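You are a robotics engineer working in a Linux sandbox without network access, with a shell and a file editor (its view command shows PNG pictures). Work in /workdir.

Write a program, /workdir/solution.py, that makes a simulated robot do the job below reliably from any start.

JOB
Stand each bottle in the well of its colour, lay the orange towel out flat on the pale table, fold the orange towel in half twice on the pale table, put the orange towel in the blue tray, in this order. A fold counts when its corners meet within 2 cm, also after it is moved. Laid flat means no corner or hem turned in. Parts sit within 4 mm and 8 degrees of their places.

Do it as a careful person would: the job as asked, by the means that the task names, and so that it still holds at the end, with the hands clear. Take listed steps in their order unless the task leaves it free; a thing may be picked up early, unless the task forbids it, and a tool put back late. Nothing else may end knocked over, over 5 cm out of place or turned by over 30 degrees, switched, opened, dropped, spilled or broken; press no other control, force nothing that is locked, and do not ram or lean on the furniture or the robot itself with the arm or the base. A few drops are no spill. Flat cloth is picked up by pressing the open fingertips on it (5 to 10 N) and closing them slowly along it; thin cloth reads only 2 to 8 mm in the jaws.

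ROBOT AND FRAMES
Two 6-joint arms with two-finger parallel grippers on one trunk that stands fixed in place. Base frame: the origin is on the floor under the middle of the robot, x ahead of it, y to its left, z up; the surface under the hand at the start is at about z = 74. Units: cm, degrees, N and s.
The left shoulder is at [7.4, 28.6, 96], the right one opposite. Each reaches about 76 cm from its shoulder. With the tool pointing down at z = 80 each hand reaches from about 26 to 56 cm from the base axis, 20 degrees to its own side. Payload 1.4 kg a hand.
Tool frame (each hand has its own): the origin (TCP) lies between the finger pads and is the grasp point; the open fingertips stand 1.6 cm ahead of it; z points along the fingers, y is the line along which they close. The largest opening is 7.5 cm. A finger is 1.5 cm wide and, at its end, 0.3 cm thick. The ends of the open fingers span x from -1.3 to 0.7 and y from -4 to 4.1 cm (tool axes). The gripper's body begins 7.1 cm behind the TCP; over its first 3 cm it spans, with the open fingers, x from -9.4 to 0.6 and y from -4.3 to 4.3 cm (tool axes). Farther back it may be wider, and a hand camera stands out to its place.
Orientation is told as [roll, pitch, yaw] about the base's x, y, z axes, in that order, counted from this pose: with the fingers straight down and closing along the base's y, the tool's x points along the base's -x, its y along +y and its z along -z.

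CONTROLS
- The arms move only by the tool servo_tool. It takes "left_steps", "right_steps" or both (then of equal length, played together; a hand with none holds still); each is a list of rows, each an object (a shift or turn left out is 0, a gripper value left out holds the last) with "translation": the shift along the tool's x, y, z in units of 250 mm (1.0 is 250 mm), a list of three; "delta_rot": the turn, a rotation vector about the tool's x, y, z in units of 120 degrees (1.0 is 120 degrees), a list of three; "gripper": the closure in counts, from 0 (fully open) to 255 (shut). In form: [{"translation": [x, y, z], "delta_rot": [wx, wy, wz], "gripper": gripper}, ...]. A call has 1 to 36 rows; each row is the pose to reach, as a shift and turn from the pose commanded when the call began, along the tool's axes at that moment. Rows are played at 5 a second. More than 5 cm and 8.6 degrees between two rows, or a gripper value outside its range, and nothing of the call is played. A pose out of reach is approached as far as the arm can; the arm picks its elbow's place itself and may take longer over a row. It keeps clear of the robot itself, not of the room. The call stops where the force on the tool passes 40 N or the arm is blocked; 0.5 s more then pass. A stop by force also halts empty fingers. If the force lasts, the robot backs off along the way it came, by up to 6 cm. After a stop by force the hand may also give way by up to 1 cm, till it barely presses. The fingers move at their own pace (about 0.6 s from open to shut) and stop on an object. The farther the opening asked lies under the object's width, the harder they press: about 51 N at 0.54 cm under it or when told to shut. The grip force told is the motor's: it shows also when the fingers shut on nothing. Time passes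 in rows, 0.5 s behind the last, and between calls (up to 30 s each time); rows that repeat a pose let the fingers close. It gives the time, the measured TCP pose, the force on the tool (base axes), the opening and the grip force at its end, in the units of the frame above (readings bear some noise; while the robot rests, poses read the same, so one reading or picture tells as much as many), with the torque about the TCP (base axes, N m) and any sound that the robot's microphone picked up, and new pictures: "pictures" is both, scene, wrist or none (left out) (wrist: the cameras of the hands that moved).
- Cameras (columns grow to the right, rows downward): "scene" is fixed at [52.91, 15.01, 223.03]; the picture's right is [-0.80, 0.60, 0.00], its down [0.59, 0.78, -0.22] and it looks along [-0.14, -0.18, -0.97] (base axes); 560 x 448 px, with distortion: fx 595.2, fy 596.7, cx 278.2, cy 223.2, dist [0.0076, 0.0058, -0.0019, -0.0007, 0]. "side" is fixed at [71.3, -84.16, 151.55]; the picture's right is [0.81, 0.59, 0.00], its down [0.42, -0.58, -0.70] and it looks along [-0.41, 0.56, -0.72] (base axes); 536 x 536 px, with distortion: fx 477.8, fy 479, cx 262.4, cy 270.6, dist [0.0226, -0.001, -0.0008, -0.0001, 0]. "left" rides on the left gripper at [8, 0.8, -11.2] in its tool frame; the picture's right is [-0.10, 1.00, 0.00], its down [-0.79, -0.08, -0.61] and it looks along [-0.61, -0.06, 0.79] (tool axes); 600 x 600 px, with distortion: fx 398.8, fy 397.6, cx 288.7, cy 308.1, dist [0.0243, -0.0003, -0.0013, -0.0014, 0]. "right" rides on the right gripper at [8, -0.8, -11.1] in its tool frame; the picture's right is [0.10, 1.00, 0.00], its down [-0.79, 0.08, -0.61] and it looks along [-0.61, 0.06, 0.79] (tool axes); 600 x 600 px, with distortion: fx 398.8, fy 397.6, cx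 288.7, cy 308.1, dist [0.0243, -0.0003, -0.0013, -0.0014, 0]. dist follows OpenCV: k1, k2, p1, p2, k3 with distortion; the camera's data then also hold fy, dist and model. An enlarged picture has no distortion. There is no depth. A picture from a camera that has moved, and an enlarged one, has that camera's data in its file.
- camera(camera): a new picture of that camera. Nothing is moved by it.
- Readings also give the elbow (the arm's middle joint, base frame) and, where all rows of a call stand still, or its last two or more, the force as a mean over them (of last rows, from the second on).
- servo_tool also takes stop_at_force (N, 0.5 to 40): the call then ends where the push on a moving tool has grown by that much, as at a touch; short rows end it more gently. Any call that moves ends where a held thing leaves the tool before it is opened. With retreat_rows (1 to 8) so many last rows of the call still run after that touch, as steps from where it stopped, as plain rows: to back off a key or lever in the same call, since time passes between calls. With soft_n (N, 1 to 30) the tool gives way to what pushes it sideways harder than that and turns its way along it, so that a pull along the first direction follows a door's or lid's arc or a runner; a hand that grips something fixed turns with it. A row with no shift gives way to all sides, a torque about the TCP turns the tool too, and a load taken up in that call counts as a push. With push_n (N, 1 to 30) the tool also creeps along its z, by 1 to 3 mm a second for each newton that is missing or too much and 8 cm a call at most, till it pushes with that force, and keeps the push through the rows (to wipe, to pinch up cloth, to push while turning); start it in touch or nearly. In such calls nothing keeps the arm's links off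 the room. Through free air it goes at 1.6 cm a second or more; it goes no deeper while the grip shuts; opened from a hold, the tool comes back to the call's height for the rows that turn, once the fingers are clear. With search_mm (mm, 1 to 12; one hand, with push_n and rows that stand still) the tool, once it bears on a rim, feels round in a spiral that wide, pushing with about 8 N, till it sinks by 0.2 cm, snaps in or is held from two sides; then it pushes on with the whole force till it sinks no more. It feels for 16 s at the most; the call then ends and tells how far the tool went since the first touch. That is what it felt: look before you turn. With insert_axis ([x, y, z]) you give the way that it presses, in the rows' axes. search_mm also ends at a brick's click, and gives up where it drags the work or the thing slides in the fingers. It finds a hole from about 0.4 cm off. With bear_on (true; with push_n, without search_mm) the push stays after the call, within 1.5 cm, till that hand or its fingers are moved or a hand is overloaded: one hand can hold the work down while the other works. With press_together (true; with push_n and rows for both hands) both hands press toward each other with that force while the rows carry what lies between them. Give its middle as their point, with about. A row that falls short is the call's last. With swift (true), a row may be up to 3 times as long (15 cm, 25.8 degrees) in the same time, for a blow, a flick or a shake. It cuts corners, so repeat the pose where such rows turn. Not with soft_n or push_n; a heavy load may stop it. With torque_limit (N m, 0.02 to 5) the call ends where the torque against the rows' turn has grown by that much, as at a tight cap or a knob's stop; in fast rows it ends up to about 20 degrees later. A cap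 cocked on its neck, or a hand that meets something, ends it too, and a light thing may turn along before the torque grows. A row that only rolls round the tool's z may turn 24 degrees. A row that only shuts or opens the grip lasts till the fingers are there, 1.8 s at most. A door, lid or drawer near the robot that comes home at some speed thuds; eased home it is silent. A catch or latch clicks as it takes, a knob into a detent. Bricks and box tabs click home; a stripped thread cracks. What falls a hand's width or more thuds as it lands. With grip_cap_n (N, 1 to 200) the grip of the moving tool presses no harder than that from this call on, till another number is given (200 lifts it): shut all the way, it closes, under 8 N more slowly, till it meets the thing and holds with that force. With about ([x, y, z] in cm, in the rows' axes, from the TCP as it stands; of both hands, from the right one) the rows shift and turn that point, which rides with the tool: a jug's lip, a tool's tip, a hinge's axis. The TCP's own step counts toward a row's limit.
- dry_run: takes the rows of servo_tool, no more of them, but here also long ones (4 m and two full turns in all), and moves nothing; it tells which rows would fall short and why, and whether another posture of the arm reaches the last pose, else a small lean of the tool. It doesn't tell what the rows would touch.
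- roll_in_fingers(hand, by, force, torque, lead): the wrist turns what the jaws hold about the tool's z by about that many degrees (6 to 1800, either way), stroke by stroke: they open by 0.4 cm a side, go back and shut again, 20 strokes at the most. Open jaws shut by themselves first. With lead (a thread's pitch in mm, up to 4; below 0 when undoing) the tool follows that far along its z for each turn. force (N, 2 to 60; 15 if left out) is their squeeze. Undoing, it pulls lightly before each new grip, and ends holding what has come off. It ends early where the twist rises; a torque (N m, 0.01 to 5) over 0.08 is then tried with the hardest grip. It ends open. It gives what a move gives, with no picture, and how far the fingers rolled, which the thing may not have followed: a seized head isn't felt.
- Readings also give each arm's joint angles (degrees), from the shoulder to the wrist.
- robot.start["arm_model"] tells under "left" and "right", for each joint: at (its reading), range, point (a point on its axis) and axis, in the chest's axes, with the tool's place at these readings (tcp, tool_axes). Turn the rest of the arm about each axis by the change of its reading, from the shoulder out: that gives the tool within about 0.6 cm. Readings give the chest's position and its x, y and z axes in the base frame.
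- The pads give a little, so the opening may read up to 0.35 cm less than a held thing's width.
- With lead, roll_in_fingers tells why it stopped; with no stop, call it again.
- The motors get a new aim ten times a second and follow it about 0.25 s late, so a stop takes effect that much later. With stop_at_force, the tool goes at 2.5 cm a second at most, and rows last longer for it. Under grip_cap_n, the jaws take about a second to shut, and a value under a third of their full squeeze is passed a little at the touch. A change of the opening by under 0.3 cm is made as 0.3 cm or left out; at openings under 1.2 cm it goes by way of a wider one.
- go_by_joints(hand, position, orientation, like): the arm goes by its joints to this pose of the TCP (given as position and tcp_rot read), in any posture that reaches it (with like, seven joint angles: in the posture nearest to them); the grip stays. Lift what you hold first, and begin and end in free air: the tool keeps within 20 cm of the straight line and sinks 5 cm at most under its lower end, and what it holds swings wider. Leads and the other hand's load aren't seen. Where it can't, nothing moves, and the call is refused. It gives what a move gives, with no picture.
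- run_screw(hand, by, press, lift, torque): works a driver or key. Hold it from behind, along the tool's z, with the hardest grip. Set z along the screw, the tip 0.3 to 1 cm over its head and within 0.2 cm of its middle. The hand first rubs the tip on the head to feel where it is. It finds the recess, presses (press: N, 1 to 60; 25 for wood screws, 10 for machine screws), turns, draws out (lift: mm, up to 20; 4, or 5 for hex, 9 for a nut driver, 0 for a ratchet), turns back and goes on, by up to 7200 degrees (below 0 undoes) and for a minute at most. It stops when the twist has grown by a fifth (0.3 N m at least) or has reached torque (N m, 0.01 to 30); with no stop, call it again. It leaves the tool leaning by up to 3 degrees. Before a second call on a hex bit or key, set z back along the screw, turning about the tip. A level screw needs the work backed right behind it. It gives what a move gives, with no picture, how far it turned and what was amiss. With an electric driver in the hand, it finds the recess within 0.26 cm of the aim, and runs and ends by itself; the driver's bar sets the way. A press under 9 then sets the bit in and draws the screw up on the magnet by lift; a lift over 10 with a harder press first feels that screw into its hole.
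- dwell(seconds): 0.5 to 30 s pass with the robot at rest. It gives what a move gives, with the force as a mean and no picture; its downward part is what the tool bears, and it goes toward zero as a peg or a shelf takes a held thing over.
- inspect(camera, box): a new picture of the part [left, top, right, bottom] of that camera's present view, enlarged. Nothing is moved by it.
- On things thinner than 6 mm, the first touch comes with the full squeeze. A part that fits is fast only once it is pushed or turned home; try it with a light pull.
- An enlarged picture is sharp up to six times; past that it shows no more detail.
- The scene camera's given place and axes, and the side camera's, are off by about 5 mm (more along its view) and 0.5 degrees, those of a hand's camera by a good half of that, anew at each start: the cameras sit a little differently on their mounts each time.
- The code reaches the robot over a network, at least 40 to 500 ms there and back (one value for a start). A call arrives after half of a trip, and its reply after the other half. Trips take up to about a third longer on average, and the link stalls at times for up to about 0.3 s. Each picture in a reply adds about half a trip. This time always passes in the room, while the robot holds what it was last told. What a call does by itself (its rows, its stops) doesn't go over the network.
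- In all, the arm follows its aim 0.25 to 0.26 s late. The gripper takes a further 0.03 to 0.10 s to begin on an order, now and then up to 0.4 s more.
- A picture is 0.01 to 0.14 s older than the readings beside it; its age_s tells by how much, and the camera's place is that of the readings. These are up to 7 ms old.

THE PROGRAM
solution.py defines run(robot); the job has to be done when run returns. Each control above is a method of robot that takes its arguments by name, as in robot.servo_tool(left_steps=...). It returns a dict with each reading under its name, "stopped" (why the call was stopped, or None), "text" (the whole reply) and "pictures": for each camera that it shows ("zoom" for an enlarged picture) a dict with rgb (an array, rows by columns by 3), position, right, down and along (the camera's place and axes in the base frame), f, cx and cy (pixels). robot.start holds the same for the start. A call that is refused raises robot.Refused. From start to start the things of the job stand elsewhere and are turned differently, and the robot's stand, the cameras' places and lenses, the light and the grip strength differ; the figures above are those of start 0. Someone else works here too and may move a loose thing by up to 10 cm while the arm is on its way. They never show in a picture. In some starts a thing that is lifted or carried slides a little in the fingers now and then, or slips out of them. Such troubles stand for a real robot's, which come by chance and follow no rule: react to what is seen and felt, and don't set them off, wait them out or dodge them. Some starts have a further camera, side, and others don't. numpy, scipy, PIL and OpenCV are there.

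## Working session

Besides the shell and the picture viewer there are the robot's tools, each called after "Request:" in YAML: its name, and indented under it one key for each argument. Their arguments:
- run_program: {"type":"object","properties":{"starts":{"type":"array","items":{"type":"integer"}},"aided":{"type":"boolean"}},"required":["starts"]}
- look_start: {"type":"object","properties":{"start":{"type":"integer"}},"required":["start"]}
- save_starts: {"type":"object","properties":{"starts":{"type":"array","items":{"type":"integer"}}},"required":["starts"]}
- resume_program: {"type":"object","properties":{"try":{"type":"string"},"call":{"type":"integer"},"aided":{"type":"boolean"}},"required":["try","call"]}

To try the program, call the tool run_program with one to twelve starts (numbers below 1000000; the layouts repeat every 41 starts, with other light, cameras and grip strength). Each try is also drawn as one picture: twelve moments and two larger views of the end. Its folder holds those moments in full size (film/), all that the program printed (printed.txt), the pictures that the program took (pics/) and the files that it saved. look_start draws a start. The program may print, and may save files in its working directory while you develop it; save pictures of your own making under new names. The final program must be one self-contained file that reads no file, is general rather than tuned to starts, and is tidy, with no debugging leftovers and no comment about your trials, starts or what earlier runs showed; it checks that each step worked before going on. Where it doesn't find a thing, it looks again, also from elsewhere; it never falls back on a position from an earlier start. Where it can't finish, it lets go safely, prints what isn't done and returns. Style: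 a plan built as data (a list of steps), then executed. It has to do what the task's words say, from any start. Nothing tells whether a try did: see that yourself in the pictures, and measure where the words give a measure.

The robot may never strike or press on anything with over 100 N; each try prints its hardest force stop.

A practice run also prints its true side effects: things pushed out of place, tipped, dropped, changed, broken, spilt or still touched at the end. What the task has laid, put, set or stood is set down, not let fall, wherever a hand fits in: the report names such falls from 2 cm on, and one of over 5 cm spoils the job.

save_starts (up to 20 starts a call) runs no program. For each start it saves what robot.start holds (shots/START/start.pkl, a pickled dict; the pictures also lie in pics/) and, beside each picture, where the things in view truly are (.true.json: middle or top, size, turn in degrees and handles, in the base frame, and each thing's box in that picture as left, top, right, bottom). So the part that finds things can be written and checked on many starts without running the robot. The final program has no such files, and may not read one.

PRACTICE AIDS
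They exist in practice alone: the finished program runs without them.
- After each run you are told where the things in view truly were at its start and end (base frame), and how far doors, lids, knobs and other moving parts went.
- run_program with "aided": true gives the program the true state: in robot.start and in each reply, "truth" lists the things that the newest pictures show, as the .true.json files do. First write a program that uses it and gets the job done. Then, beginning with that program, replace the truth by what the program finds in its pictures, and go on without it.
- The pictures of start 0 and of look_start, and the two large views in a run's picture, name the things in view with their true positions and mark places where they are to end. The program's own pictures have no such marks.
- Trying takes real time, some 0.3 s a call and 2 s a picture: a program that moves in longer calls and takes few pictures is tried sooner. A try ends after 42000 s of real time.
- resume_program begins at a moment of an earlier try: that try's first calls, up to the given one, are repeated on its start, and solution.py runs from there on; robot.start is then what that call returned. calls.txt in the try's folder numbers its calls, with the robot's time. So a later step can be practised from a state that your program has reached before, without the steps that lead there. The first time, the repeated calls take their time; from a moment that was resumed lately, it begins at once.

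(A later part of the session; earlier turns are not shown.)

```bash
cd /workdir && for r in 078 079 080; do grep -A1 -h "^FIRST_FOLD" runs/${r}_start1/solution.py | tr -d '\n' | sed 's/  */ /g'; echo; python3 dev/p1.py $r | cut -c1-150; done; cat dev/p1.py
```

```text
FIRST_FOLD = Fold(1, (4.2, 6.2, 3.0), 2.7, [(0, 9), (-3.5, 20)], [(-18, 16), (-9, 13.5), (-3, 6.5)], (-0.1, 0.8), -0.3, 0.5)
078_start1
078_start10
   [250 434s]  fo L [ 0.9 -0.6  1.0] R [-0.4 -0.8  1.1] w 29.2 29.4 [ 29.6  22.1  29.1  22.8] rag 0.64 bared 0.7  jaw[0.41 0.58] | M 1 [ 0.43 -0.76] [
   [277 471s]  F2 L [ 0.8 -0.6  0.6] R [-0.6 -0.7  0.9] w 29.3 29.4 [ 29.5  11.1  28.8  10.8] rag 0.51 bared 0.7  jaw[0.87 0.64] | M 2 [ 0.43 -0.76] [
   [306 515s]  pu L [ 2.8 -0.7  0.7] R [-0.2 -0.1  1.3] w 27.6 27.2 [ 10.6  29.3  12.4  29.0] rag 0.94 bared 0.6  jaw1.36
      | IN TRAY 1.0 [-14.34  -5.97   0.  ] [15.68  7.25  0.  ]
078_start11
   [278 456s]  fo L [ 0.8 -0.4  2.1] R [-0.2  0.4  2.0] w 29.3 28.5 [ 29.4  22.3  28.9  22.3] rag 0.72 bared 0.4  jaw[0.43 0.58] | M 1 [ 0.64 -0.09] [
   [305 491s]  F2 L [ 0.8 -0.1  0.9] R [ 0.0  0.4  0.9] w 29.4 28.9 [ 30.0  10.8  29.2  12.6] rag 1.08 bared 1.1  jaw[0.49 0.75] | M 2 [ 0.64 -0.09] [
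     [307 491s] STEP lay the towel out flat 3
078_start12
   [339 662s]  fo L [ 0.1 -0.9  1.0] R [ 0.2  0.7  1.5] w 29.5 27.9 [ 29.5  22.3  29.1  22.4] rag 0.38 bared 0.8  jaw[0.43 0.38] | M 1 [ 0.32 -0.71] [
   [366 703s]  F2 L [-0.0 -0.5  0.9] R [ 0.2  0.4  0.9] w 29.5 28.6 [ 29.4  11.6  29.3  11.2] rag 0.34 bared 0.4  jaw[0.72 0.97] | M 2 [ 0.32 -0.71] [
     [368 703s] STEP lay the towel out flat 3
078_start13
   [313 515s]  fo L [-1.1 -0.2  0.9] R [-0.7  0.3  1.1] w 28.9 28.4 [ 29.8  22.4  28.8  22.4] rag 0.3 bared 0.9  jaw[0.3 0.39] | M 1 [ 0.23 -0.3 ] [-0
   [340 550s]  F2 L [-1.1 -0.1  0.8] R [-0.9  0.2  1.0] w 29.5 29.2 [ 29.7  12.3  28.3  11.4] rag 0.99 bared 1.0  jaw[0.48 0.75] | M 2 [ 0.23 -0.3 ] [
     [342 550s] STEP lay the towel out flat 5
078_start2
   [426 731s]  fo L [-0.2 -0.4  2.0] R [-0.3  0.7  1.4] w 29.2 28.1 [ 29.7  22.3  29.0  22.1] rag 0.67 bared 0.9  jaw[0.42 0.4] | M 1 [-0.3 -0.35] [-0
   [453 762s]  F2 L [-0.1 -0.3  1.4] R [-0.6  0.6  1.0] w 29.4 28.5 [ 30.0  10.9  29.0  12.1] rag 1.02 bared 1.8  jaw[0.66 0.47] | M 2 [-0.3 -0.35] [-
     [455 762s] STEP lay the towel out flat 7
078_start3
   [254 444s]  fo L [-0.4  0.2  2.3] R [ 0.3  1.1  1.1] w 29.2 28.3 [ 29.5  22.4  29.0  22.4] rag 0.83 bared 1.0  jaw[0.41 0.41] | M 1 [-0. 0.08] [ 0.
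   [281 481s]  F2 L [-0.2  0.4  1.7] R [ 0.2  1.0  0.8] w 29.6 29.0 [ 29.4  10.6  29.5  11.2] rag 0.83 bared 0.9  jaw[0.49 0.7] | M 2 [-0. 0.08] [ 0.1
   [308 526s]  pu L [ 2.9 -0.3  0.7] R [-0.0 -0.2  1.2] w 29.2 29.2 [ 10.8  28.8  14.7  28.1] rag 1.02 bared 0.7  jaw1.38
     [310 526s] STEP lay the towel out flat 3
      | IN TRAY 1.0 [-14.32  -7.01   0.  ] [15.35  7.75  0.  ]
078_start4
   [263 417s]  fo L [ 0.4 -1.0  2.2] R [-0.3  0.4  1.4] w 29.7 28.3 [ 29.8  22.4  28.9  22.5] rag 0.65 bared 0.5  jaw[0.44 0.41] | M 1 [ 0.63 -0.6 ] [
   [290 451s]  F2 L [ 0.8 -0.7  1.1] R [-0.3  0.1  0.9] w 29.6 28.9 [ 29.5  11.1  29.1  11.1] rag 0.77 bared 0.5  jaw[0.51 0.78] | M 2 [ 0.63 -0.6 ] [
   [317 493s]  pu L [ 1.9 -1.0  0.7] R [-0.5 -0.6  1.0] w 28.3 28.0 [ 10.5  29.6  12.1  28.6] rag 0.52 bared 0.5  jaw1.34
      | IN TRAY 1.0 [-14.58  -5.22   0.  ] [15.92  9.12  0.  ]
078_start5
   [291 527s]  fo L [-0.0 -1.8  1.6] R [ 0.0  0.4  1.4] w 29.4 27.2 [ 29.8  22.2  29.3  21.9] rag 0.49 bared 1.3  jaw[0.36 0.4] | M 1 [-0.07 -1.36] [ 
   [319 571s]  F2 L [ 0.1 -1.5  1.1] R [-0.0  0.4  0.9] w 29.0 27.2 [ 29.8  10.8  28.9  11.0] rag 0.58 bared 0.6  jaw[0.48 0.84] | M 2 [-0.07 -1.36] [
   [347 620s]  pu L [ 1.5 -0.8  0.7] R [-0.1  0.1  1.2] w 27.9 27.0 [ 10.5  29.1  12.6  28.9] rag 0.52 bared 0.2  jaw1.32
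   [358 640s]  pu L [ 1.5 -0.7  0.7] R [ 0.0  0.1  1.2] w 27.7 27.0 [ 10.3  29.3  12.4  29.1] rag 0.58 bared 0.2  | IN TRAY 1.0 [-14.64 -4.92 0. ] [15
078_start6
   [365 614s]  fo L [-0.0 -0.7  2.4] R [ 0.1  0.2  1.4] w 29.4 28.5 [ 29.9  22.3  29.1  22.1] rag 0.44 bared 0.5  jaw[0.4 0.62] | M 1 [ 0.15 -0.4 ] [-
   [392 649s]  F2 L [ 0.3 -0.3  1.0] R [ 0.0  0.0  0.9] w 29.5 29.2 [ 29.4  12.5  29.3  12.4] rag 0.66 bared 0.8  jaw[0.72 0.8] | M 2 [ 0.15 -0.4 ] [-
     [394 649s] STEP lay the towel out flat 7
078_start7
   [288 526s]  fo L [ 0.2 -0.5  2.0] R [-0.3 -0.1  0.9] w 29.2 28.8 [ 29.3  22.6  28.7  22.6] rag 0.6 bared 0.5  jaw[0.58 0.59] | M 1 [ 0.09 -0.32] [-
   [315 565s]  F2 L [ 0.5 -0.4  1.0] R [-0.3 -0.2  0.8] w 29.4 29.3 [ 29.1  11.3  28.4  11.3] rag 0.59 bared 0.5  jaw[0.47 0.67] | M 2 [ 0.09 -0.32] [
   [345 614s]  pu L [ 1.2  0.7  0.9] R [-0.5 -0.8  1.2] w 27.7 29.3 [ 10.8  29.4  12.3  29.1] rag 0.65 bared 0.6  jaw1.25
      | IN TRAY 1.0 [-14.73  -5.69   0.  ] [15.79  7.83  0.  ]
078_start9
   [319 598s]  fo L [ 0.5 -1.8  1.4] R [-1.3 -0.8  0.5] w 29.7 28.8 [ 29.6  22.6  29.3  22.3] rag 1.36 bared 1.5  jaw[0.4 0.59] | M 1 [ 0.44 -1.58] [-
   [346 638s]  F2 L [ 0.4 -1.7  0.9] R [-1.3 -1.0  0.4] w 29.3 28.7 [ 29.9  11.4  30.1  10.9] rag 0.39 bared 1.0  jaw[0.48 0.55] | M 2 [ 0.44 -1.58] [
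     [348 638s] STEP lay the towel out flat 3
FIRST_FOLD = Fold(1, (4.2, 6.2, 3.0), 2.7, [(0, 9), (-3.5, 20)], [(-18, 16), (-9, 13.5), (-3, 6.5)], (-0.1, 0.8), -0.3, 0.5)
079_start1
   [104 229s]  fo L [-0.2 -1.4  2.1] R [ 0.2  0.2  1.2] w 29.5 27.9 [ 29.7  22.4  29.1  21.8] rag 0.54 bared 1.1  jaw[0.35 0.39] | M 1 [-0.1 -1.2] [ 0
   [122 262s]  F2 L [ 0.3 -0.5  1.8] R [ 0.0  0.0  1.1] w 29.4 28.9 [ 29.3  11.2  28.8  11.6] rag 0.88 bared 1.3  jaw[0.49 0.68] | M 2 [-0.1 -1.2] [ 0
   [141 302s]  pu L [ 0.3  0.3  2.0] R [-0.2  0.1  0.9] w 28.1 28.3 [ 12.1  27.9  12.3  29.4] rag 1.25 bared 1.7  jaw1.2
   [160 344s]  pu L [-0.0  1.9  1.4] R [ 5.8 -0.2  0.3] w 25.8 28.5 [ 14.1  28.0  11.8  29.2] rag 1.15 bared 1.9  jaw0.9
   [178 386s]  pu L [10.4 -7.3  0.3] R [13.6 -4.9  0.7] w 26.5 24.3 [ 17.8  30.8   8.1  28.8] rag 4.32 bared 5.3  jaw0.85
   [197 433s]  pu L [ 10.7 -13.6   0.8] R [ 7.2 -4.8  0.4] w 25.3 16.8 [ 14.4  24.4  17.2  25.3] rag 4.57 bared 2.5  jaw1.51
079_start10
   [112 241s]  fo L [ 0.0  0.0  1.3] R [-0.9  0.9  1.9] w 29.5 28.7 [ 29.4  22.8  29.2  22.3] rag 0.61 bared 1.3  jaw[0.29 0.41] | M 1 [-0.24 -0.33] [
   [130 273s]  F2 L [-0.1 -0.0  1.2] R [-0.7  0.5  0.9] w 29.6 29.0 [ 29.6  11.6  29.1  11.6] rag 0.69 bared 1.3  jaw[0.49 0.67] | M 2 [-0.24 -0.33] [
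   [149 312s]  pu L [ 0.4  0.5  1.2] R [-0.4  0.0  1.8] w 27.6 28.1 [ 11.5  27.9  12.6  29.6] rag 1.29 bared 1.8  jaw0.81
   [167 351s]  pu L [ 1.1  0.2  0.8] R [-0.6 -1.1  0.8] w 27.7 29.0 [ 10.4  29.1  12.8  29.1] rag 0.88 bared 1.6  jaw1.13
   [187 394s]  pu L [-5.6 -3.1  3.1] R [  1.9 -10.7   2.4] w 20.6 29.1 [ 10.4  31.5   8.1  28.1] rag 1.72 bared 4.2  jaw0.67
079_start11
   [104 220s]  fo L [-0.2 -0.5  2.8] R [-0.1  0.5  1.9] w 29.5 28.5 [ 29.5  22.6  29.1  22.1] rag 0.53 bared 0.5  jaw[0.41 0.38] | M 1 [ 0.07 -0.23] [
   [122 253s]  F2 L [ 0.1  0.1  1.4] R [ 0.1  0.4  0.9] w 29.6 29.3 [ 30.0  10.6  29.3  10.8] rag 0.44 bared 0.5  jaw[0.49 0.78] | M 2 [ 0.07 -0.23] [
   [142 293s]  pu L [ 0.9  0.3  1.5] R [ 0.3  0.1  1.2] w 27.0 27.2 [ 11.2  29.5  11.1  29.1] rag 0.87 bared 0.6  jaw0.9
   [160 332s]  pu L [ 11.6   2.6   1.7] R [ 3.2  7.6  0.3] w 27.8 24.4 [  6.1  32.4   8.6  35.3] rag 7.65 bared 9.8  jaw0.96
   [169 348s]  pu L [ 11.6   2.6   1.7] R [ 3.2  7.6  0.3] w 27.8 24.4 [  6.1  32.5   8.4  35.3] rag 7.73 bared 9.9  | TROUBLE out of reach
   [174 352s]  pu L [ 11.6   2.6   1.7] R [ 3.2  7.6  0.3] w 27.8 24.4 [  6.2  32.2   8.6  35.3] rag 7.61 bared 9.8  | TROUBLE out of reach
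   [193 394s]  pu L [ 6.3  6.2  0.3] R [ 3.5  6.9  0.3] w 26.5 26.0 [  7.5  32.1  11.2  34.1] rag 3.17 bared 6.7  jaw0.38
   [212 435s]  pu L [19.1 -1.5  1.1] R [ 4.5  2.3  0.4] w 25.5 26.2 [ 13.1  30.5  20.3  25.3] rag 3.18 bared 1.9  jaw0.67
079_start12
079_start13
   [103 212s]  fo L [ 0.7 -1.6  2.5] R [-0.3  0.0  1.5] w 29.5 27.9 [ 29.8  22.4  29.4  21.4] rag 1.05 bared 1.2  jaw[0.39 0.42] | M 1 [ 0.73 -1.28] [
   [121 244s]  F2 L [ 0.7 -1.0  2.2] R [-0.3 -0.2  1.0] w 29.6 28.8 [ 29.3  10.9  29.5  10.7] rag 1.46 bared 1.4  jaw[0.69 0.9] | M 2 [ 0.73 -1.28] [ 
   [140 284s]  pu L [  2.0 -13.7   0.3] R [-4.0 -7.8  0.3] w 24.5 19.6 [  9.8  28.2  18.1  30.9] rag 3.07 bared 0.8  jaw0.78
   [158 322s]  pu L [  1.1 -12.4   0.3] R [ 1.7 -6.0  0.3] w 28.4 22.0 [ 11.9  28.3  20.4  30.8] rag 1.65 bared 0.7  jaw0.75
079_start2
079_start3
079_start4
   [104 210s]  fo L [ 0.1 -0.8  2.0] R [-0.8 -0.5  1.2] w 29.3 29.0 [ 29.6  22.5  28.8  22.6] rag 0.75 bared 0.7  jaw[0.44 0.41] | M 1 [ 0.4 -0.59] [-
   [122 242s]  F2 L [ 0.4 -0.7  1.4] R [-0.8 -0.5  1.1] w 29.0 28.8 [ 29.8  11.2  28.2  11.5] rag 0.73 bared 1.0  jaw[0.65 0.48] | M 2 [ 0.4 -0.59] [-
   [141 282s]  pu L [ 0.8 -0.7  1.7] R [-0.5 -0.7  1.0] w 27.3 27.4 [ 10.6  28.9  11.1  29.6] rag 1.5 bared 1.4  jaw0.88
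   [159 322s]  pu L [ 12.7   6.9   0.8] R [ 6.4  7.1  0.3] w 28.1 28.6 [ 11.5  29.1  18.8  28.9] rag 3.57 bared 1.1  jaw1.05
   [177 359s]  pu L [ 7.1  4.6  0.3] R [  6.8  26.9   0.3] w 27.1 4.8 [  9.4  29.4  17.6  35.0] rag 5.76 bared 8.3  jaw0.61
079_start5
   [119 266s]  fo L [ 0.2 -0.4  2.4] R [ 0.0  0.2  1.3] w 29.2 28.5 [ 29.5  22.2  29.0  22.6] rag 0.47 bared 0.4  jaw[0.64 0.56] | M 1 [ 0.19 -0.26] [
   [137 302s]  F2 L [ 0.3 -0.2  1.9] R [-0.1  0.3  1.0] w 29.1 28.5 [ 29.9  10.7  29.2  11.0] rag 0.87 bared 0.9  jaw[0.48 0.88] | M 2 [ 0.19 -0.26] [
   [156 344s]  pu L [ 1.4 -0.2  0.9] R [-0.2 -0.1  0.9] w 28.3 28.2 [ 12.0  28.7  12.8  28.8] rag 0.87 bared 1.0  jaw1.2
   [175 385s]  pu L [ 1.4 -0.5  0.6] R [ 0.1 -0.5  0.9] w 25.7 25.7 [ 11.4  27.1  12.6  29.2] rag 1.86 bared 1.0  jaw0.88
   [193 428s]  pu L [ 2.0 -1.5  0.3] R [ 0.3  1.4  0.8] w 28.3 25.5 [ 11.8  28.6  12.5  29.5] rag 1.32 bared 0.3  jaw0.8
   [214 474s]  pu L [ 9.8 -5.5  0.3] R [ 6.1 -6.3  0.3] w 24.4 25.4 [ 15.1  28.9  15.7  29.2] rag 3.05 bared 0.6  jaw0.64
079_start6
   [150 311s]  fo L [ 0.5 -0.2  1.9] R [ 0.1 -0.3  1.1] w 29.3 29.4 [ 29.7  22.2  29.5  21.9] rag 0.53 bared 0.6  jaw[0.6 0.32] | M 1 [0.01 0.03] [ 0.
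   [168 343s]  F2 L [ 0.6 -0.4  1.2] R [ 0.0 -0.4  0.9] w 29.5 29.6 [ 29.2  11.6  29.4  11.9] rag 0.89 bared 1.6  jaw[0.56 0.44] | M 2 [0.01 0.03] [ 0
   [173 348s]  pu L [ 0.6 -0.4  1.2] R [ 0.0 -0.4  0.9] w 29.5 29.6 [ 29.1  11.8  29.2  12.0] rag 1.05 bared 1.6  | TROUBLE out of reach
   [192 383s]  pu L [ 3.0 -0.6  0.3] R [ 1.4  0.3  0.8] w 28.4 27.6 [ 12.2  27.9  14.0  29.8] rag 1.02 bared 1.2  jaw1.18
   [210 421s]  pu L [ 3.4  0.2  0.3] R [ 1.8  1.7  0.2] w 28.9 27.5 [ 13.9  29.4  11.8  28.6] rag 0.77 bared 0.4  jaw1.0
   [215 426s]  pu L [ 3.4  0.2  0.3] R [ 1.8  1.7  0.2] w 28.9 27.5 [ 13.9  29.4  11.9  28.6] rag 0.75 bared 0.4  | TROUBLE out of reach
   [233 461s]  pu L [11.7 -9.1  0.4] R [ 1.1 -3.0  0.3] w 28.2 24.5 [ 13.0  29.1  15.8  29.8] rag 1.31 bared 0.6  jaw0.9
   [252 501s]  pu L [-18.7  -2.9   0.6] R [-2.2 -0.7  1.0] w 22.9 26.4 [  9.1  28.3  13.4  30.2] rag 4.94 bared 9.4  jaw0.7
079_start7
   [103 227s]  fo L [ 0.4 -0.6  2.5] R [ 0.1  1.0  0.9] w 29.6 28.0 [ 29.4  22.4  28.8  22.5] rag 0.63 bared 0.8  jaw[0.62 0.38] | M 1 [ 0.2 -0.08] [-
   [121 261s]  F2 L [ 0.4 -0.2  2.0] R [-0.1  0.5  0.9] w 29.3 28.6 [ 29.0  11.3  28.6  11.3] rag 0.78 bared 1.4  jaw[0.61 0.62] | M 2 [ 0.2 -0.08] [-
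   [140 302s]  pu L [ 3.8 -1.5  0.3] R [ 0.0 -1.5  0.3] w 27.3 27.5 [ 10.2  29.8  14.9  30.1] rag 0.67 bared 0.5  jaw0.86
   [159 342s]  pu L [ 9.5  5.7  0.3] R [ 5.8  5.0  0.3] w 23.0 24.0 [  8.7  32.0  17.1  26.3] rag 2.85 bared 0.8  jaw0.79
   [178 381s]  pu L [ 13.6 -12.0   0.5] R [  8.5  18.7   1.6] w 26.6 6.6 [  5.9  29.5  18.3  26.6] rag 2.41 bared 1.4  jaw0.76
   [196 423s]  pu L [15.6 -2.6  0.6] R [ 11.0  18.8   0.8] w 18.4 5.5 [ 11.3  29.5  24.9  21.7] rag 2.22 bared 0.9  jaw0.43
   [206 444s]  pu L [15.6 -2.6  0.6] R [ 11.0  18.8   0.8] w 18.4 5.5 [ 11.3  29.5  24.9  21.7] rag 2.22 bared 0.9  | TROUBLE stopped in row 3 right h
   [225 486s]  pu L [-10.8   1.6   0.3] R [-14.0  18.8   0.8] w 21.6 5.4 [ 20.8  20.0  15.5  22.4] rag 4.73 bared 10.4  jaw0.38
079_start9
FIRST_FOLD = Fold(1, (4.2, 6.2, 3.0), 2.7, [(0, 9), (-3.5, 20)], [(-18, 16), (-9, 13.5), (-3, 6.5)], (-0.1, 0.8), -0.3, 0.5)
080_start1
   [333 571s]  fo L [-0.2 -0.8  2.1] R [ 0.0  0.6  1.6] w 29.4 28.0 [ 29.5  22.5  29.1  22.1] rag 0.38 bared 0.8  jaw[0.36 0.42] | M 1 [ 0.2 -0.79] [ 
   [353 608s]  F2 L [ 0.2 -0.4  1.1] R [ 0.0  0.5  1.2] w 29.8 28.9 [ 29.6  11.1  29.3  10.9] rag 0.44 bared 0.8  jaw[0.75 0.83] | M 2 [ 0.2 -0.79] [ 
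   [367 636s]  br L [ 0.2 -0.4  1.1] R [ 0.0  0.5  1.2] w 29.8 28.9 [ 29.4  11.0  29.3  11.1] rag 0.54 bared 0.8 
   [392 674s]  pu L [ 0.3 -0.1  1.4] R [-0.4  0.0  1.3] w 29.5 29.3 [ 28.8  11.1  29.0  10.9] rag 0.7 bared 0.9  jaw[1.33 1.36]
   [399 680s]  pu L [ 0.3 -0.1  1.4] R [-0.4  0.0  1.3] w 29.5 29.3 [ 28.6  11.3  28.8  11.1] rag 0.61 bared 0.9  | TROUBLE the bottle holder is not i
   [411 703s]  pu L [ 0.3 -0.1  1.5] R [-0.4  0.1  1.3] w 29.5 29.4 [ 11.2  28.8  11.7  29.0] rag 0.71 bared 1.3 
080_start10
   [260 455s]  fo L [ 0.5 -0.6  2.1] R [-0.0  0.7  1.4] w 29.5 28.2 [ 29.7  22.4  28.9  22.6] rag 0.37 bared 0.5  jaw[0.41 0.38] | M 1 [ 0.56 -0.28] [
   [280 490s]  F2 L [ 0.7 -0.4  1.7] R [-0.3  0.4  0.9] w 29.2 28.4 [ 29.6  10.9  28.4  11.7] rag 0.92 bared 1.8  jaw[0.61 0.84] | M 2 [ 0.56 -0.28] [
   [294 515s]  br L [ 0.7 -0.4  1.7] R [-0.3  0.4  0.9] w 29.2 28.4 [ 29.6  10.9  28.4  11.7] rag 0.92 bared 1.7 
   [320 554s]  pu L [ 1.4  2.1  2.5] R [-0.5  0.0  1.3] w 26.6 28.7 [ 28.9  10.7  28.5  11.4] rag 0.88 bared 1.4  jaw[1.1 1.3]
   [334 579s]  pu L [ 0.8  1.0  1.7] R [-0.5  0.1  1.3] w 28.2 29.1 [ 11.8  29.2  10.7  29.1] rag 0.9 bared 1.3  | IN TRAY 1.0 [-15.01 -5.73 0. ] [14.
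   [348 601s]  pu L [ 0.8  1.0  1.7] R [-0.5 -0.0  1.3] w 28.2 29.2 [ 11.8  29.2  10.5  29.0] rag 0.92 bared 1.2 
080_start11
   [203 348s]  fo L [ 0.3 -0.3  0.8] R [-0.6 -0.3  1.5] w 29.1 29.1 [ 30.0  22.1  29.4  22.4] rag 0.59 bared 0.6  jaw[0.61 0.41] | M 1 [ 0.3 -0.71] [-
   [223 383s]  F2 L [ 0.1 -0.1  0.9] R [-0.7 -0.4  1.2] w 29.2 29.5 [ 29.9  10.6  29.9  11.3] rag 0.86 bared 1.4  jaw[0.67 0.52] | M 2 [ 0.3 -0.71] [-
   [237 410s]  br L [ 0.1 -0.1  0.9] R [-0.7 -0.4  1.2] w 29.2 29.5 [ 30.0  10.6  29.9  11.1] rag 0.81 bared 1.4 
   [262 445s]  pu L [ 0.2 -0.0  1.3] R [-0.8 -0.2  1.3] w 28.7 28.9 [ 28.7  11.7  28.2  11.3] rag 0.79 bared 1.0  jaw[1.22 1.36]
   [269 451s]  pu L [ 0.2 -0.0  1.3] R [-0.8 -0.2  1.3] w 28.7 28.9 [ 28.7  11.7  28.4  11.2] rag 0.72 bared 1.1  | TROUBLE the bottle holder is not i
   [281 473s]  pu L [ 0.2 -0.0  1.3] R [-0.9 -0.2  1.3] w 28.8 29.0 [ 11.6  28.9  12.6  28.7] rag 0.82 bared 1.5 
080_start12
   [354 699s]  fo L [ 0.2 -1.3  1.4] R [-0.7 -0.5  0.9] w 29.7 29.0 [ 29.9  21.6  30.1  22.6] rag 1.04 bared 1.1  jaw[0.4 0.4] | M 1 [ 0.68 -1.29] [-0
   [374 739s]  F2 L [ 0.2 -1.0  0.9] R [-1.0 -0.8  0.5] w 29.7 29.6 [ 29.4  12.2  29.1  11.1] rag 1.09 bared 1.0  jaw[0.67 0.76] | M 2 [ 0.68 -1.29] [
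     [376 739s] STEP lay the towel out flat 4
080_start13
   [296 494s]  fo L [-0.1 -1.2  2.0] R [-0.6 -0.6  1.4] w 29.4 28.8 [ 29.6  21.9  29.7  22.4] rag 0.73 bared 0.9  jaw[0.42 0.6] | M 1 [ 0.03 -0.97] [-
   [316 531s]  F2 L [ 0.1 -1.1  1.6] R [-0.6 -0.6  0.8] w 29.2 28.7 [ 29.5  12.2  28.5  11.4] rag 0.95 bared 1.2  jaw[0.78 0.84] | M 2 [ 0.03 -0.97] [
   [330 556s]  br L [ 0.1 -1.1  1.6] R [-0.6 -0.6  0.8] w 29.2 28.7 [ 29.5  12.2  28.5  11.4] rag 0.92 bared 1.2 
   [355 591s]  pu L [ 0.9  0.1  1.6] R [-0.7 -0.2  1.2] w 28.3 28.6 [ 28.1  11.2  27.9  11.1] rag 1.19 bared 0.9  jaw[1.23 1.32]
   [371 614s]  pu L [ 1.0  0.1  1.7] R [-0.8 -0.2  1.2] w 28.4 28.8 [ 11.2  28.2  11.1  28.1] rag 1.29 bared 0.9  | IN TRAY 1.0 [-14.7 -5.39 0. ] [14.
080_start2
   [308 526s]  fo L [ 0.2 -0.2  1.8] R [-0.4 -0.1  1.1] w 29.0 28.9 [ 29.8  22.0  29.2  22.1] rag 0.72 bared 1.0  jaw[0.42 0.42] | M 1 [ 0.12 -0.71] [
   [328 561s]  F2 L [ 0.3 -0.3  1.7] R [-0.4 -0.2  1.2] w 28.9 28.9 [ 29.6  11.5  29.2  11.8] rag 0.71 bared 1.6  jaw[1.01 0.45] | M 2 [ 0.12 -0.71] [
   [342 584s]  br L [ 0.3 -0.3  1.7] R [-0.4 -0.2  1.2] w 28.9 28.9 [ 29.6  11.6  29.0  11.7] rag 0.71 bared 1.7 
   [352 604s]  br L [ 0.3 -0.3  1.7] R [-0.4 -0.2  1.2] w 28.9 28.9 [ 29.6  11.7  29.0  11.8] rag 0.66 bared 1.6  | TROUBLE the bottle holder is not i
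   [555 700s]  pu L [ 0.3 -0.3  1.7] R [-0.4 -0.2  1.2] w 28.9 28.9 [ 29.5  11.7  29.0  11.9] rag 0.69 bared 1.6  | TROUBLE the purple bottle is not i
   [562 705s]  pu L [ 0.3 -0.3  1.7] R [-0.4 -0.2  1.2] w 28.9 28.9 [ 29.6  11.7  29.0  11.8] rag 0.69 bared 1.6  | TROUBLE the bottle holder is not i
   [585 718s]  pu L [ 0.3 -0.3  1.7] R [-0.4 -0.2  1.2] w 28.9 28.9 [ 29.6  11.7  29.0  11.8] rag 0.68 bared 1.6  | TROUBLE the green bottle is not in
   [590 721s]  pu L [ 0.3 -0.3  1.7] R [-0.4 -0.2  1.2] w 28.9 28.9 [ 29.7  11.7  29.0  11.8] rag 0.67 bared 1.6  | TROUBLE the towel's corners are ou
   [595 725s]  pu L [ 0.3 -0.3  1.7] R [-0.4 -0.2  1.2] w 28.9 28.9 [ 29.6  11.7  29.0  11.8] rag 0.68 bared 1.6  | TROUBLE the towel's corners are ou
   [600 729s]  pu L [ 0.3 -0.3  1.7] R [-0.4 -0.2  1.2] w 28.9 28.9 [ 29.7  11.7  29.0  11.8] rag 0.69 bared 1.6  | TROUBLE the towel's corners are ou
   [605 733s]  pu L [ 0.3 -0.3  1.7] R [-0.4 -0.2  1.2] w 28.9 28.9 [ 29.5  11.7  29.0  11.9] rag 0.71 bared 1.6  | TROUBLE the towel's corners are ou
   [610 737s]  pu L [ 0.3 -0.3  1.7] R [-0.4 -0.2  1.2] w 28.9 28.9 [ 29.6  11.7  29.0  11.8] rag 0.69 bared 1.6  | TROUBLE the towel's corners are ou
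   [615 741s]  pu L [ 0.3 -0.3  1.7] R [-0.4 -0.2  1.2] w 28.9 28.9 [ 29.5  11.7  29.0  11.9] rag 0.71 bared 1.6  | TROUBLE the towel's corners are ou
   [627 762s]  pu L [ 0.3 -0.3  1.7] R [-0.4 -0.2  1.2] w 28.9 28.9 [ 29.6  11.7  29.0  11.9] rag 0.71 bared 1.6 
080_start3
   [448 820s]  fo L [ 0.5 -0.6  2.2] R [ 0.0 -0.1  0.9] w 29.7 29.2 [ 29.6  22.6  29.1  22.5] rag 0.47 bared 0.4  jaw[0.41 0.39] | M 1 [ 0.83 -0.29] [
   [468 855s]  F2 L [ 0.6 -0.4  1.5] R [-0.3 -0.5  0.8] w 29.6 29.6 [ 29.6  10.7  29.1  11.8] rag 0.71 bared 1.1  jaw[0.48 0.71] | M 2 [ 0.83 -0.29] [
   [484 881s]  br L [ 0.6 -0.4  1.5] R [-0.3 -0.5  0.8] w 29.6 29.6 [ 29.6  10.4  29.3  11.8] rag 0.71 bared 1.0 
   [498 903s]  br L [ 0.6 -0.4  1.5] R [-0.3 -0.5  0.8] w 29.6 29.6 [ 29.6  10.4  29.3  11.8] rag 0.71 bared 1.0 
080_start4
   [260 434s]  fo L [-0.2 -1.2  2.4] R [-1.1 -0.1  1.3] w 29.6 28.5 [ 29.6  22.6  29.3  22.1] rag 0.59 bared 1.0  jaw[0.44 0.39] | M 1 [ 0.01 -0.7 ] [
   [280 468s]  F2 L [ 0.2 -1.0  1.6] R [-1.2 -0.2  0.9] w 29.5 28.7 [ 29.5  11.1  29.0  10.9] rag 0.6 bared 1.0  jaw[0.61 0.53] | M 2 [ 0.01 -0.7 ] [-
   [294 493s]  br L [ 0.2 -1.0  1.6] R [-1.2 -0.2  0.9] w 29.5 28.7 [ 29.6  11.1  29.0  10.8] rag 0.59 bared 1.0 
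   [320 529s]  pu L [ 0.1 -0.1  1.5] R [-1.5 -0.7  1.1] w 28.6 29.2 [ 28.9  11.0  28.1  11.1] rag 1.14 bared 0.8  jaw[1.16 0.92]
   [327 533s]  pu L [ 0.1 -0.1  1.5] R [-1.5 -0.7  1.1] w 28.6 29.2 [ 28.9  11.0  28.2  11.1] rag 1.14 bared 0.8  | TROUBLE the bottle holder is not i
   [339 555s]  pu L [ 0.2 -0.1  1.5] R [-1.5 -0.6  1.2] w 28.6 29.1 [ 11.5  29.3  11.6  28.0] rag 1.05 bared 1.3 
080_start5
   [312 556s]  fo L [-0.8 -0.6  2.3] R [-0.2  0.7  1.0] w 29.6 28.3 [ 29.7  22.4  29.3  21.6] rag 0.64 bared 1.3  jaw[0.56 0.4] | M 1 [-1.12 -0.19] [-
   [333 597s]  F2 L [ 0.0 -0.7  1.8] R [-0.8  0.3  0.9] w 29.4 28.5 [ 29.4  11.4  28.1  11.9] rag 1.14 bared 1.2  jaw[0.48 0.8] | M 2 [-1.12 -0.19] [-
   [348 628s]  br L [ 0.0 -0.7  1.8] R [-0.8  0.3  0.9] w 29.4 28.5 [ 29.3  11.4  28.1  11.9] rag 1.14 bared 1.3 
   [374 671s]  pu L [ 1.4  0.7  1.5] R [-0.5 -0.2  1.2] w 28.2 29.1 [ 28.7  11.0  28.2  11.4] rag 0.75 bared 0.9  jaw[1.04 1.32]
   [389 699s]  pu L [ 1.4  0.7  1.5] R [-0.6 -0.3  1.2] w 28.2 29.2 [ 11.6  28.5  11.3  28.4] rag 0.75 bared 1.1  | IN TRAY 1.0 [-15.31 -5.02 0. ] [14
080_start6
   [239 388s]  fo L [-0.2 -0.9  2.3] R [-0.1 -0.2  1.2] w 29.5 28.8 [ 29.7  22.4  29.9  22.4] rag 0.6 bared 1.0  jaw[0.36 0.4] | M 1 [-0.11 -1.09] [-0
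   [259 421s]  F2 L [-0.1 -0.8  2.3] R [-0.2 -0.3  0.9] w 29.5 29.0 [ 29.4  12.0  28.4  12.1] rag 1.25 bared 1.5  jaw[0.62 0.84] | M 2 [-0.11 -1.09] [
     [261 421s] STEP lay the towel out flat 3
080_start7
   [252 456s]  fo L [ 0.8  0.0  0.7] R [-0.1 -0.1  1.2] w 29.1 29.2 [ 29.6  22.4  28.8  22.9] rag 0.44 bared 0.4  jaw[0.67 0.56] | M 1 [ 0.7 -0.38] [-
   [272 492s]  F2 L [ 0.1  0.2  0.8] R [ 0.0 -0.1  0.9] w 29.4 29.7 [ 28.6  12.0  29.2  10.6] rag 0.78 bared 1.4  jaw[0.47 0.6] | M 2 [ 0.7 -0.38] [-0
   [286 519s]  br L [ 0.1  0.1  0.8] R [ 0.0 -0.1  0.9] w 29.5 29.7 [ 28.6  11.9  29.2  10.6] rag 0.77 bared 1.4 
   [312 561s]  pu L [ 0.5  2.6  2.3] R [-0.4 -0.1  1.3] w 25.9 28.6 [ 28.5  12.3  28.3  10.0] rag 0.83 bared 2.8  jaw[0.89 1.09]
   [327 587s]  ma L [ 0.3  2.8  2.3] R [-0.4 -0.2  1.3] w 26.1 29.0 [ 10.2  28.9  12.3  29.0] rag 0.68 bared 2.0  | IN TRAY 1.0 [-14.85 -5.92 0. ] [14
     [329 587s] STEP lay the towel out flat 3
080_start9
#!/usr/bin/env python3
# p1.py RUNNO: parallel folds; top hem corner minus bottom hem corner (out over hems, left), and log lines
import sys,re,os,glob,numpy as np
np.set_printoptions(precision=1,suppress=True,linewidth=220,floatmode='fixed',sign=' ')
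def true(l): return np.array(re.search(r'TRUE \[(.*?)\]',l)[1].split(),float).reshape(4,3)
for d in sorted(sum((glob.glob(f'/workdir/runs/{r}*') for r in sys.argv[1:]),[])):
    L=open(d+'/log.txt').read().split('\n');order=None;print(os.path.basename(d));tag='';last=None;step=''
    for i,l in enumerate(L):
        if 'STEP' in l: step=re.sub(r'^\[.*?\] STEP ','',l)
        if 'STEP lay' in l:
            if order is not None: print('    ',l)
            order=None
        if '] layers' in l and 'again' not in step and 'fold' in step and last is not None:
            c=last;near=np.argsort(c[:,0])[:2];far=np.argsort(c[:,0])[2:];near=near[np.argsort(-c[near,1])];far=far[np.argsort(-c[far,1])]
            order=[far[0],near[0],near[1],far[1]]
        if order is not None:
            if 'layers' in l: tag+=' jaw'+re.search(r'layers (\[.*?\]|\S+)',re.sub(r'array|np.float64|[(),]','',l))[1]
            if re.search('TROUBLE|MEASURED|IN TRAY',l): tag+=' | '+re.sub(r'^\[.*?\] |array|np.float64|[(),]|EASURED','',l)[:70]
        if 'TRUE' in l:
            last=true(l);m=re.search(r'TOWEL area (\S+) at \[(.*?)\] (\S+) sides \[(.*?)\] ragged (\S+)',L[i-1])
            if order is None or not m: continue
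            c=last[order];dd=lambda i,j:np.hypot(*(c[i]-c[j])[:2]);S=np.array(m[4].split(),float)
            y=(c[0]-c[3])[:2];y/=np.linalg.norm(y);x=np.array([y[1],-y[0]]);r=lambda a,b:np.array([(c[a]-c[b])[:2]@x,(c[a]-c[b])[:2]@y,c[a,2]-74])
            top=re.sub(r'^\[.*?\] TOP ','',L[i+1]) if 'TOP' in L[i+1] else ''
            bared=max(np.linalg.norm(np.array(v.split(),float)) for v in re.findall(r'\[(.*?)\]',top))
            print('  ',l[:11],'F2' if 'again' in step else step[:2],'L',r(1,0),'R',r(2,3),'w %.1f %.1f'%(dd(0,3),dd(1,2)),S,'rag',m[5],'bared %.1f'%bared,re.sub(r' +',' ',tag)[:200])
            tag=''
    print('    ',tag) if tag else 0
```

```bash
cd /workdir && cat dev/w2.py | head -50; cat dev/fake.py | head -40
```

```text
# offline: tray fetch, put, return
import sys,time,os; sys.path.insert(0,'/workdir/dev');os.chdir('/tmp')
from b1 import *
def sheet(pose,l,w):
    r=placed(pose,rectangle(l,w));P=np.vstack([np.linspace(a,b,int(norm(a-b)*4),endpoint=False) for a,b in zip(r,np.roll(r,-1,0))]);return Outline(P,np.ones(len(P),bool))
sol.VERBOSE=os.environ.get("V")
sol.survey_towel=lambda rig,room,h=0:(raise_hands(rig,room.obstacles()),clear_view(rig,WORK_AREA.points(),room.obstacles()))
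sol.confirm_towel=lambda *a:0;sol.survey_tray=lambda *a:0
_dbg=sol.dbg
def dbg2(*a):
    _dbg(*a)
    if a[0] in('tray way','tray grip','fetch','take corners'): out.append(a[0][-4:]+' '+' '.join('%.1f'%x if i==0 or a[0]=='tray way' and i>2 else '%d'%x for i,x in enumerate(a[1:]) if isinstance(x,(float,np.floating))))
    if a[0]=='  carry' and a[2]>6: out.append('carry %.1f'%a[2])
sol.dbg=dbg2;sol.PICS=False;sol._true_towel=lambda:''
for s in map(int,sys.argv[1:]):
    room=true_room(s);room.bottles={c:room.over_well(c,-WELL_DEPTH) for c in COLOURS};F=Fake(s);rig=Rig(F)
    room.tray=frame(room.tray.p,(bearing(room.tray.R[:,0])+90)%180-90);out=[];t0=time.time()
    def do(n,f):
        out.append('|')
        try: sol.survey_towel(rig,room);f()
        except Trouble as e: out.append('!!'+n+str(e))
    room.towel=sheet(frame(at_height(common.truth(s)['orange towel']['centre'],74),0),20,20)
    by=0 if spare_room(room,room.tray)>3.6 else next((by for by in (3, 4.5, 6, 7.5, 9) if spare_room(room, tray_aside(room,by)) > 4.3), 10)
    if by: g=tray_aside(room,by);do('push',lambda:move_tray(rig,room,g));room.tray=g
    gap,lane=plan_lane(room.obstacles())
    room.towel=sheet(Pose(placed(lane,[float(os.environ.get('X',27)),0,0]),lane.R),11.2,29.4);F.hold=1
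    g=before_towel(room);do('fetch',lambda:fetch_tray(rig,room));room.tray=g;out[:]=[o for i,o in enumerate(out) if not(o.startswith(' way') and i+1<len(out) and out[i+1].startswith('etch'))]
    do('put',lambda:put_in_tray(rig,room));room.towel=sheet(over_tray(g),11.2,29.4)
    if room.tray_home: do('back',lambda:move_tray(rig,room,room.tray_home))
    print(s,by,lane.p[:2].round(),bearing(lane.R[:,0]).round(),*out,'%.0fs %.0fcpu'%(F.t,time.time()-t0),flush=True)
# offline stand-in for the robot: ideal servo, no physics
from sol import *
import sol,pickle
from common import load
class Fake:
    class Refused(Exception): pass
    def __init__(s,start): s.start=load(start);s.r={k:v for k,v in s.start.items() if k!='pictures'};s.t=0;s.hold=0.5
    def dwell(s,seconds): s.t+=seconds;return dict(s.r,stopped=None,text="",time=s.t)
    def servo_tool(s,**k):
        for h in HANDS:
            st=k.get(h+'_steps')
            if not st: continue
            assert len(st)<=36
            p=np.array(s.r[h+'_position'],float);R=turn('xyz',s.r[h+'_tcp_rot'])@FINGERS_DOWN;lp,lR=p,R
            for row in st:
                q,Q=p+R@np.array(row['translation'])*25,R@turn_by(np.array(row['delta_rot'])*120)
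                assert norm(q-lp)<5 and norm(turn_vector(lR.T@Q))<8.6,(norm(q-lp),norm(turn_vector(lR.T@Q)))
                j=inverse(h,Pose(q,Q));sl=np.minimum(j-JOINT_RANGE[:,0],JOINT_RANGE[:,1]-j).min();cl=clearance(h,Pose(q,Q),[],4.)
                if sl<-.5 or cl<-.2: print('  !!',h,q,j,'slack %.1f clear %.1f'%(sl,cl))
                lp,lR=q,Q
                if 'gripper' in row: s.r[h+'_grip_width']=max(s.hold,7.5*(1-row['gripper']/255))
            s.r[h+'_position']=lp;s.r[h+'_tcp_rot']=Rotation.from_matrix(lR@FINGERS_DOWN).as_euler('xyz',degrees=True);n=len(st)
        s.t+=n/5+.5
        return dict(s.r,stopped=None,text='',time=s.t)
```

```bash
cd /workdir && cat > /tmp/q2.py <<'E'
import sys;sys.path.insert(0,'/workdir/dev')
import os;os.chdir('/tmp')
from b1 import *
from v import views
V={v.n:v for v in views('080_start2')}
print([(n,v.name) for n,v in V.items() if 326<=n<=356])
F=Fake(2);rig=Rig(F);cal=pickle.load(open('/workdir/runs/080_start2/cal.pkl','rb'))
for h in HANDS: rig.arms[h].errors=cal['errors'][h]
room=true_room(2);room.holder=find_holder(V[330]);room.board=find_board(V[330],room.holder);room.bottles={c:room.over_well(c,-WELL_DEPTH) for c in COLOURS}
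nohide=lambda p:np.zeros(p.shape[:-1],bool)
room.towel=find_towel(V[555],nohide,2.4);room.tray=find_tray(V[554],np.zeros(V[554].rgb.shape[:2],bool));print(room.tray.p,bearing(room.tray.R[:,0]),before_towel(room).p)
for aside in (0,1.8,3.2):
  sol.TUNE['aside']=aside
  ends,pinches,then=end_pinches(room,room.tray)
  for name,ob in (('all',room.obstacles()),('notray',room.obstacles(but=['tray']))):
    print(aside,name,[plan_pinches(rig,{h:pinches[h] for h in hs},ob,2,then,play=6.6)[0].round(1) for hs in (['left'],['right'],HANDS)])
E
python3 /tmp/q2.py; grep -E "fetch|tray moved|take corners" runs/080_start2/log.txt | sed -n 4,9p | cut -c1-120
```

```text
[(327, 'scene'), (328, 'scene'), (329, 'scene'), (330, 'scene'), (333, 'scene'), (341, 'scene'), (342, 'scene'), (343, 'scene'), (344, 'scene'), (351, 'scene'), (352, 'scene'), (354, 'scene'), (355, 'scene')]
[ 29.2  -16.99  74.  ] -104.05407802393862 [ 29.74 -15.68  74.  ]
0 all [np.float64(6.1), np.float64(0.8), np.float64(7.0)]
0 notray [np.float64(5.3), np.float64(0.0), np.float64(5.3)]
1.8 all [np.float64(inf), np.float64(0.8), np.float64(inf)]
1.8 notray [np.float64(5.7), np.float64(0.0), np.float64(5.7)]
3.2 all [np.float64(inf), np.float64(0.9), np.float64(inf)]
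3.2 notray [np.float64(3.4), np.float64(0.2), np.float64(3.5)]
[290 487s] take corners 10.01 {'left': (np.float64(-102.0), array([ 0.03, -0.11, -0.99])), 'right': (np.float64(78.0), a
[310 526s] take corners 1.35 {'left': (np.float64(-101.0), array([ 0.14, -0.03, -0.99])), 'right': (np.float64(80.0), ar
[330 561s] fetch 3.6
[550 694s] take corners inf {'left': (np.float64(-22.0), array([-0.54, -0.06, -0.84])), 'right': (np.float64(-13.0), arr
[580 713s] take corners inf {'left': (np.float64(-22.0), array([-0.55, -0.05, -0.84])), 'right': (np.float64(-13.0), arr
[585 718s] take corners inf {'left': (np.float64(-22.0), array([-0.55, -0.06, -0.84])), 'right': (np.float64(-14.0), arr
```

```bash
cd /workdir && sed -n 290,358p src/p1_base.py; cat > /tmp/q3.py <<'E'
import sys;sys.path.insert(0,'/workdir/dev')
import os,re;os.chdir('/tmp')
from v import *
from sol import *
for s in (1,10,2,13,3,11,6,4,12,5,7):
    V=views(f'080_start{s}');n0=int(re.search(r'\[(\d+) \d+s\] STEP find the towel',open(f'/workdir/runs/080_start{s}/log.txt').read())[1])
    room=Room();room.holder=find_holder([v for v in V if v.n<=n0][-1]);W=[v for v in V if v.n>n0 and v.name=='scene' and v.K[0,0]<900];out=[]
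    for v in W[:40:3]:
        out.append(min(sample(coloured(v,c,0.45),v.pixel(placed(room.over_well(c,-WELL_DEPTH),np.vstack([circle(1,6.1),circle(.6,7.5)])))).mean() for c in COLOURS))
    print(s,W[0].K[0,0].round(),W[0].rgb.shape,np.round(out,2))
print(forward('left',[0,12,96,62,0,0]),forward('left',[0,-10,110,50,0,0]))
E
python3 /tmp/q3.py
```

```text
class View:
    """A picture freed of distortion, with the pose of its camera."""

    def __init__(self, rgb, K, pose):
        self.rgb, self.K, self.pose = rgb, K, pose
        self.balance = np.ones(3)

    @classmethod
    def of(cls, picture):
        K = np.array([[picture["f"], 0, picture["cx"]],
                      [0, picture.get("fy", picture["f"]), picture["cy"]], [0, 0, 1]], float)
        rgb = np.ascontiguousarray(picture["rgb"], np.uint8)
        if picture.get("dist") is not None:
            rgb = cv2.undistort(rgb, K, np.array(picture["dist"], float))
        axes = np.array([picture[k] for k in ("right", "down", "along")], float).T
        return cls(rgb, K, Pose(np.array(picture["position"], float), axes))

    def pixel(self, points):
        seen = local(self.pose, np.asarray(points, float)) @ self.K.T
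        return seen[..., :2] / np.maximum(seen[..., 2:], 1e-3)

    def ray(self, pixels):
        return at_height(pixels, 1) @ np.linalg.inv(self.K).T @ self.pose.R.T

    def point(self, pixels, z):
        ray = self.ray(pixels)
        return self.pose.p + ray * (z - self.pose.p[2]) / np.minimum(ray[..., 2:], -1e-3)

    def table_points(self):
        return self.point(np.indices(self.rgb.shape[1::-1]).T, TABLE_Z)

    def shows(self, points, border=0):
        px = self.pixel(points)
        return np.all((px >= border) & (px < np.array(self.rgb.shape[1::-1]) - 1 - border), -1)

    def from_above(self, image, grid, z=TABLE_Z):
        """The image, as it falls on a grid at height z."""
        H = self.K @ self.pose.R.T @ np.c_[[0, grid.step, 0], [grid.step, 0, 0],
                                           grid.point([0, 0], z) - self.pose.p]
        flat = cv2.warpPerspective(image, H, grid.shape[::-1],
                                   flags=cv2.INTER_LINEAR | cv2.WARP_INVERSE_MAP)
        rows, columns = np.ogrid[:grid.shape[0], :grid.shape[1]]
        flat[H[2, 0] * columns + H[2, 1] * rows + H[2, 2] < 1] = 0
        return flat


def sample(image, pixels):
    pixels = np.asarray(pixels, np.float32)
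    flat = pixels.reshape(-1, pixels.shape[-2] if pixels.ndim > 1 else 1, 2)
    values = cv2.remap(np.asarray(image, np.float32), flat, None, cv2.INTER_LINEAR)
    return values.reshape(pixels.shape[:-1] + image.shape[2:])


def blurred(image, sigma):
    return cv2.GaussianBlur(np.asarray(image, np.float32), (0, 0), sigma)


def morph(mask, operation, radius):
    disc = cv2.getStructuringElement(cv2.MORPH_ELLIPSE, (2 * radius + 1,) * 2)
    return cv2.morphologyEx(mask.astype(np.uint8), operation, disc) > 0


def hull_mask(shape, pixels):
    mask = np.zeros(shape[:2], np.uint8)
    corners = np.round(np.clip(pixels, -9000, 9000)).astype(np.int32).reshape(-1, 2)
    return cv2.fillConvexPoly(mask, cv2.convexHull(corners), 1) > 0


def patches(mask, least=1):
1 595.0 (448, 560, 3) [1. 1. 1. 1. 1. 1.]
10 504.0 (448, 560, 3) [0.89 0.89 0.89 0.89 0.89 0.93 0.89 0.89]
2 458.0 (448, 560, 3) [1. 1. 1. 1. 1. 1. 1. 1. 1. 1. 1. 1. 1. 1.]
13 411.0 (448, 560, 3) [0.99 0.99 0.99 0.9  0.99 0.99 0.99 0.98]
3 422.0 (448, 560, 3) [0.99 0.99 0.99 0.99 1.   0.99 0.99 0.99 0.99 0.99 0.99]
11 453.0 (448, 560, 3) [1. 1. 1. 1. 1. 1. 1.]
6 468.0 (448, 560, 3) [1. 1. 1. 1. 1. 1.]
4 390.0 (448, 560, 3) [1. 1. 1. 1. 1. 1. 1.]
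12 432.0 (448, 560, 3) [1.   0.99 1.   1.   1.   1.  ]
5 546.0 (448, 560, 3) [0.89 0.91 0.91 0.91 0.91 0.91 0.91]
7 461.0 (448, 560, 3) [0.97 0.95 0.97 0.97 0.99 0.97 0.97]
Pose(p=array([38.48, 30.  , 95.53]), R=array([[-0.98,  0.  ,  0.17],
       [ 0.  ,  1.  ,  0.  ],
       [-0.17,  0.  , -0.98]])) Pose(p=array([ 36.79,  30.  , 100.64]), R=array([[-0.87,  0.  ,  0.5 ],
       [ 0.  ,  1.  ,  0.  ],
       [-0.5 ,  0.  , -0.87]]))
```

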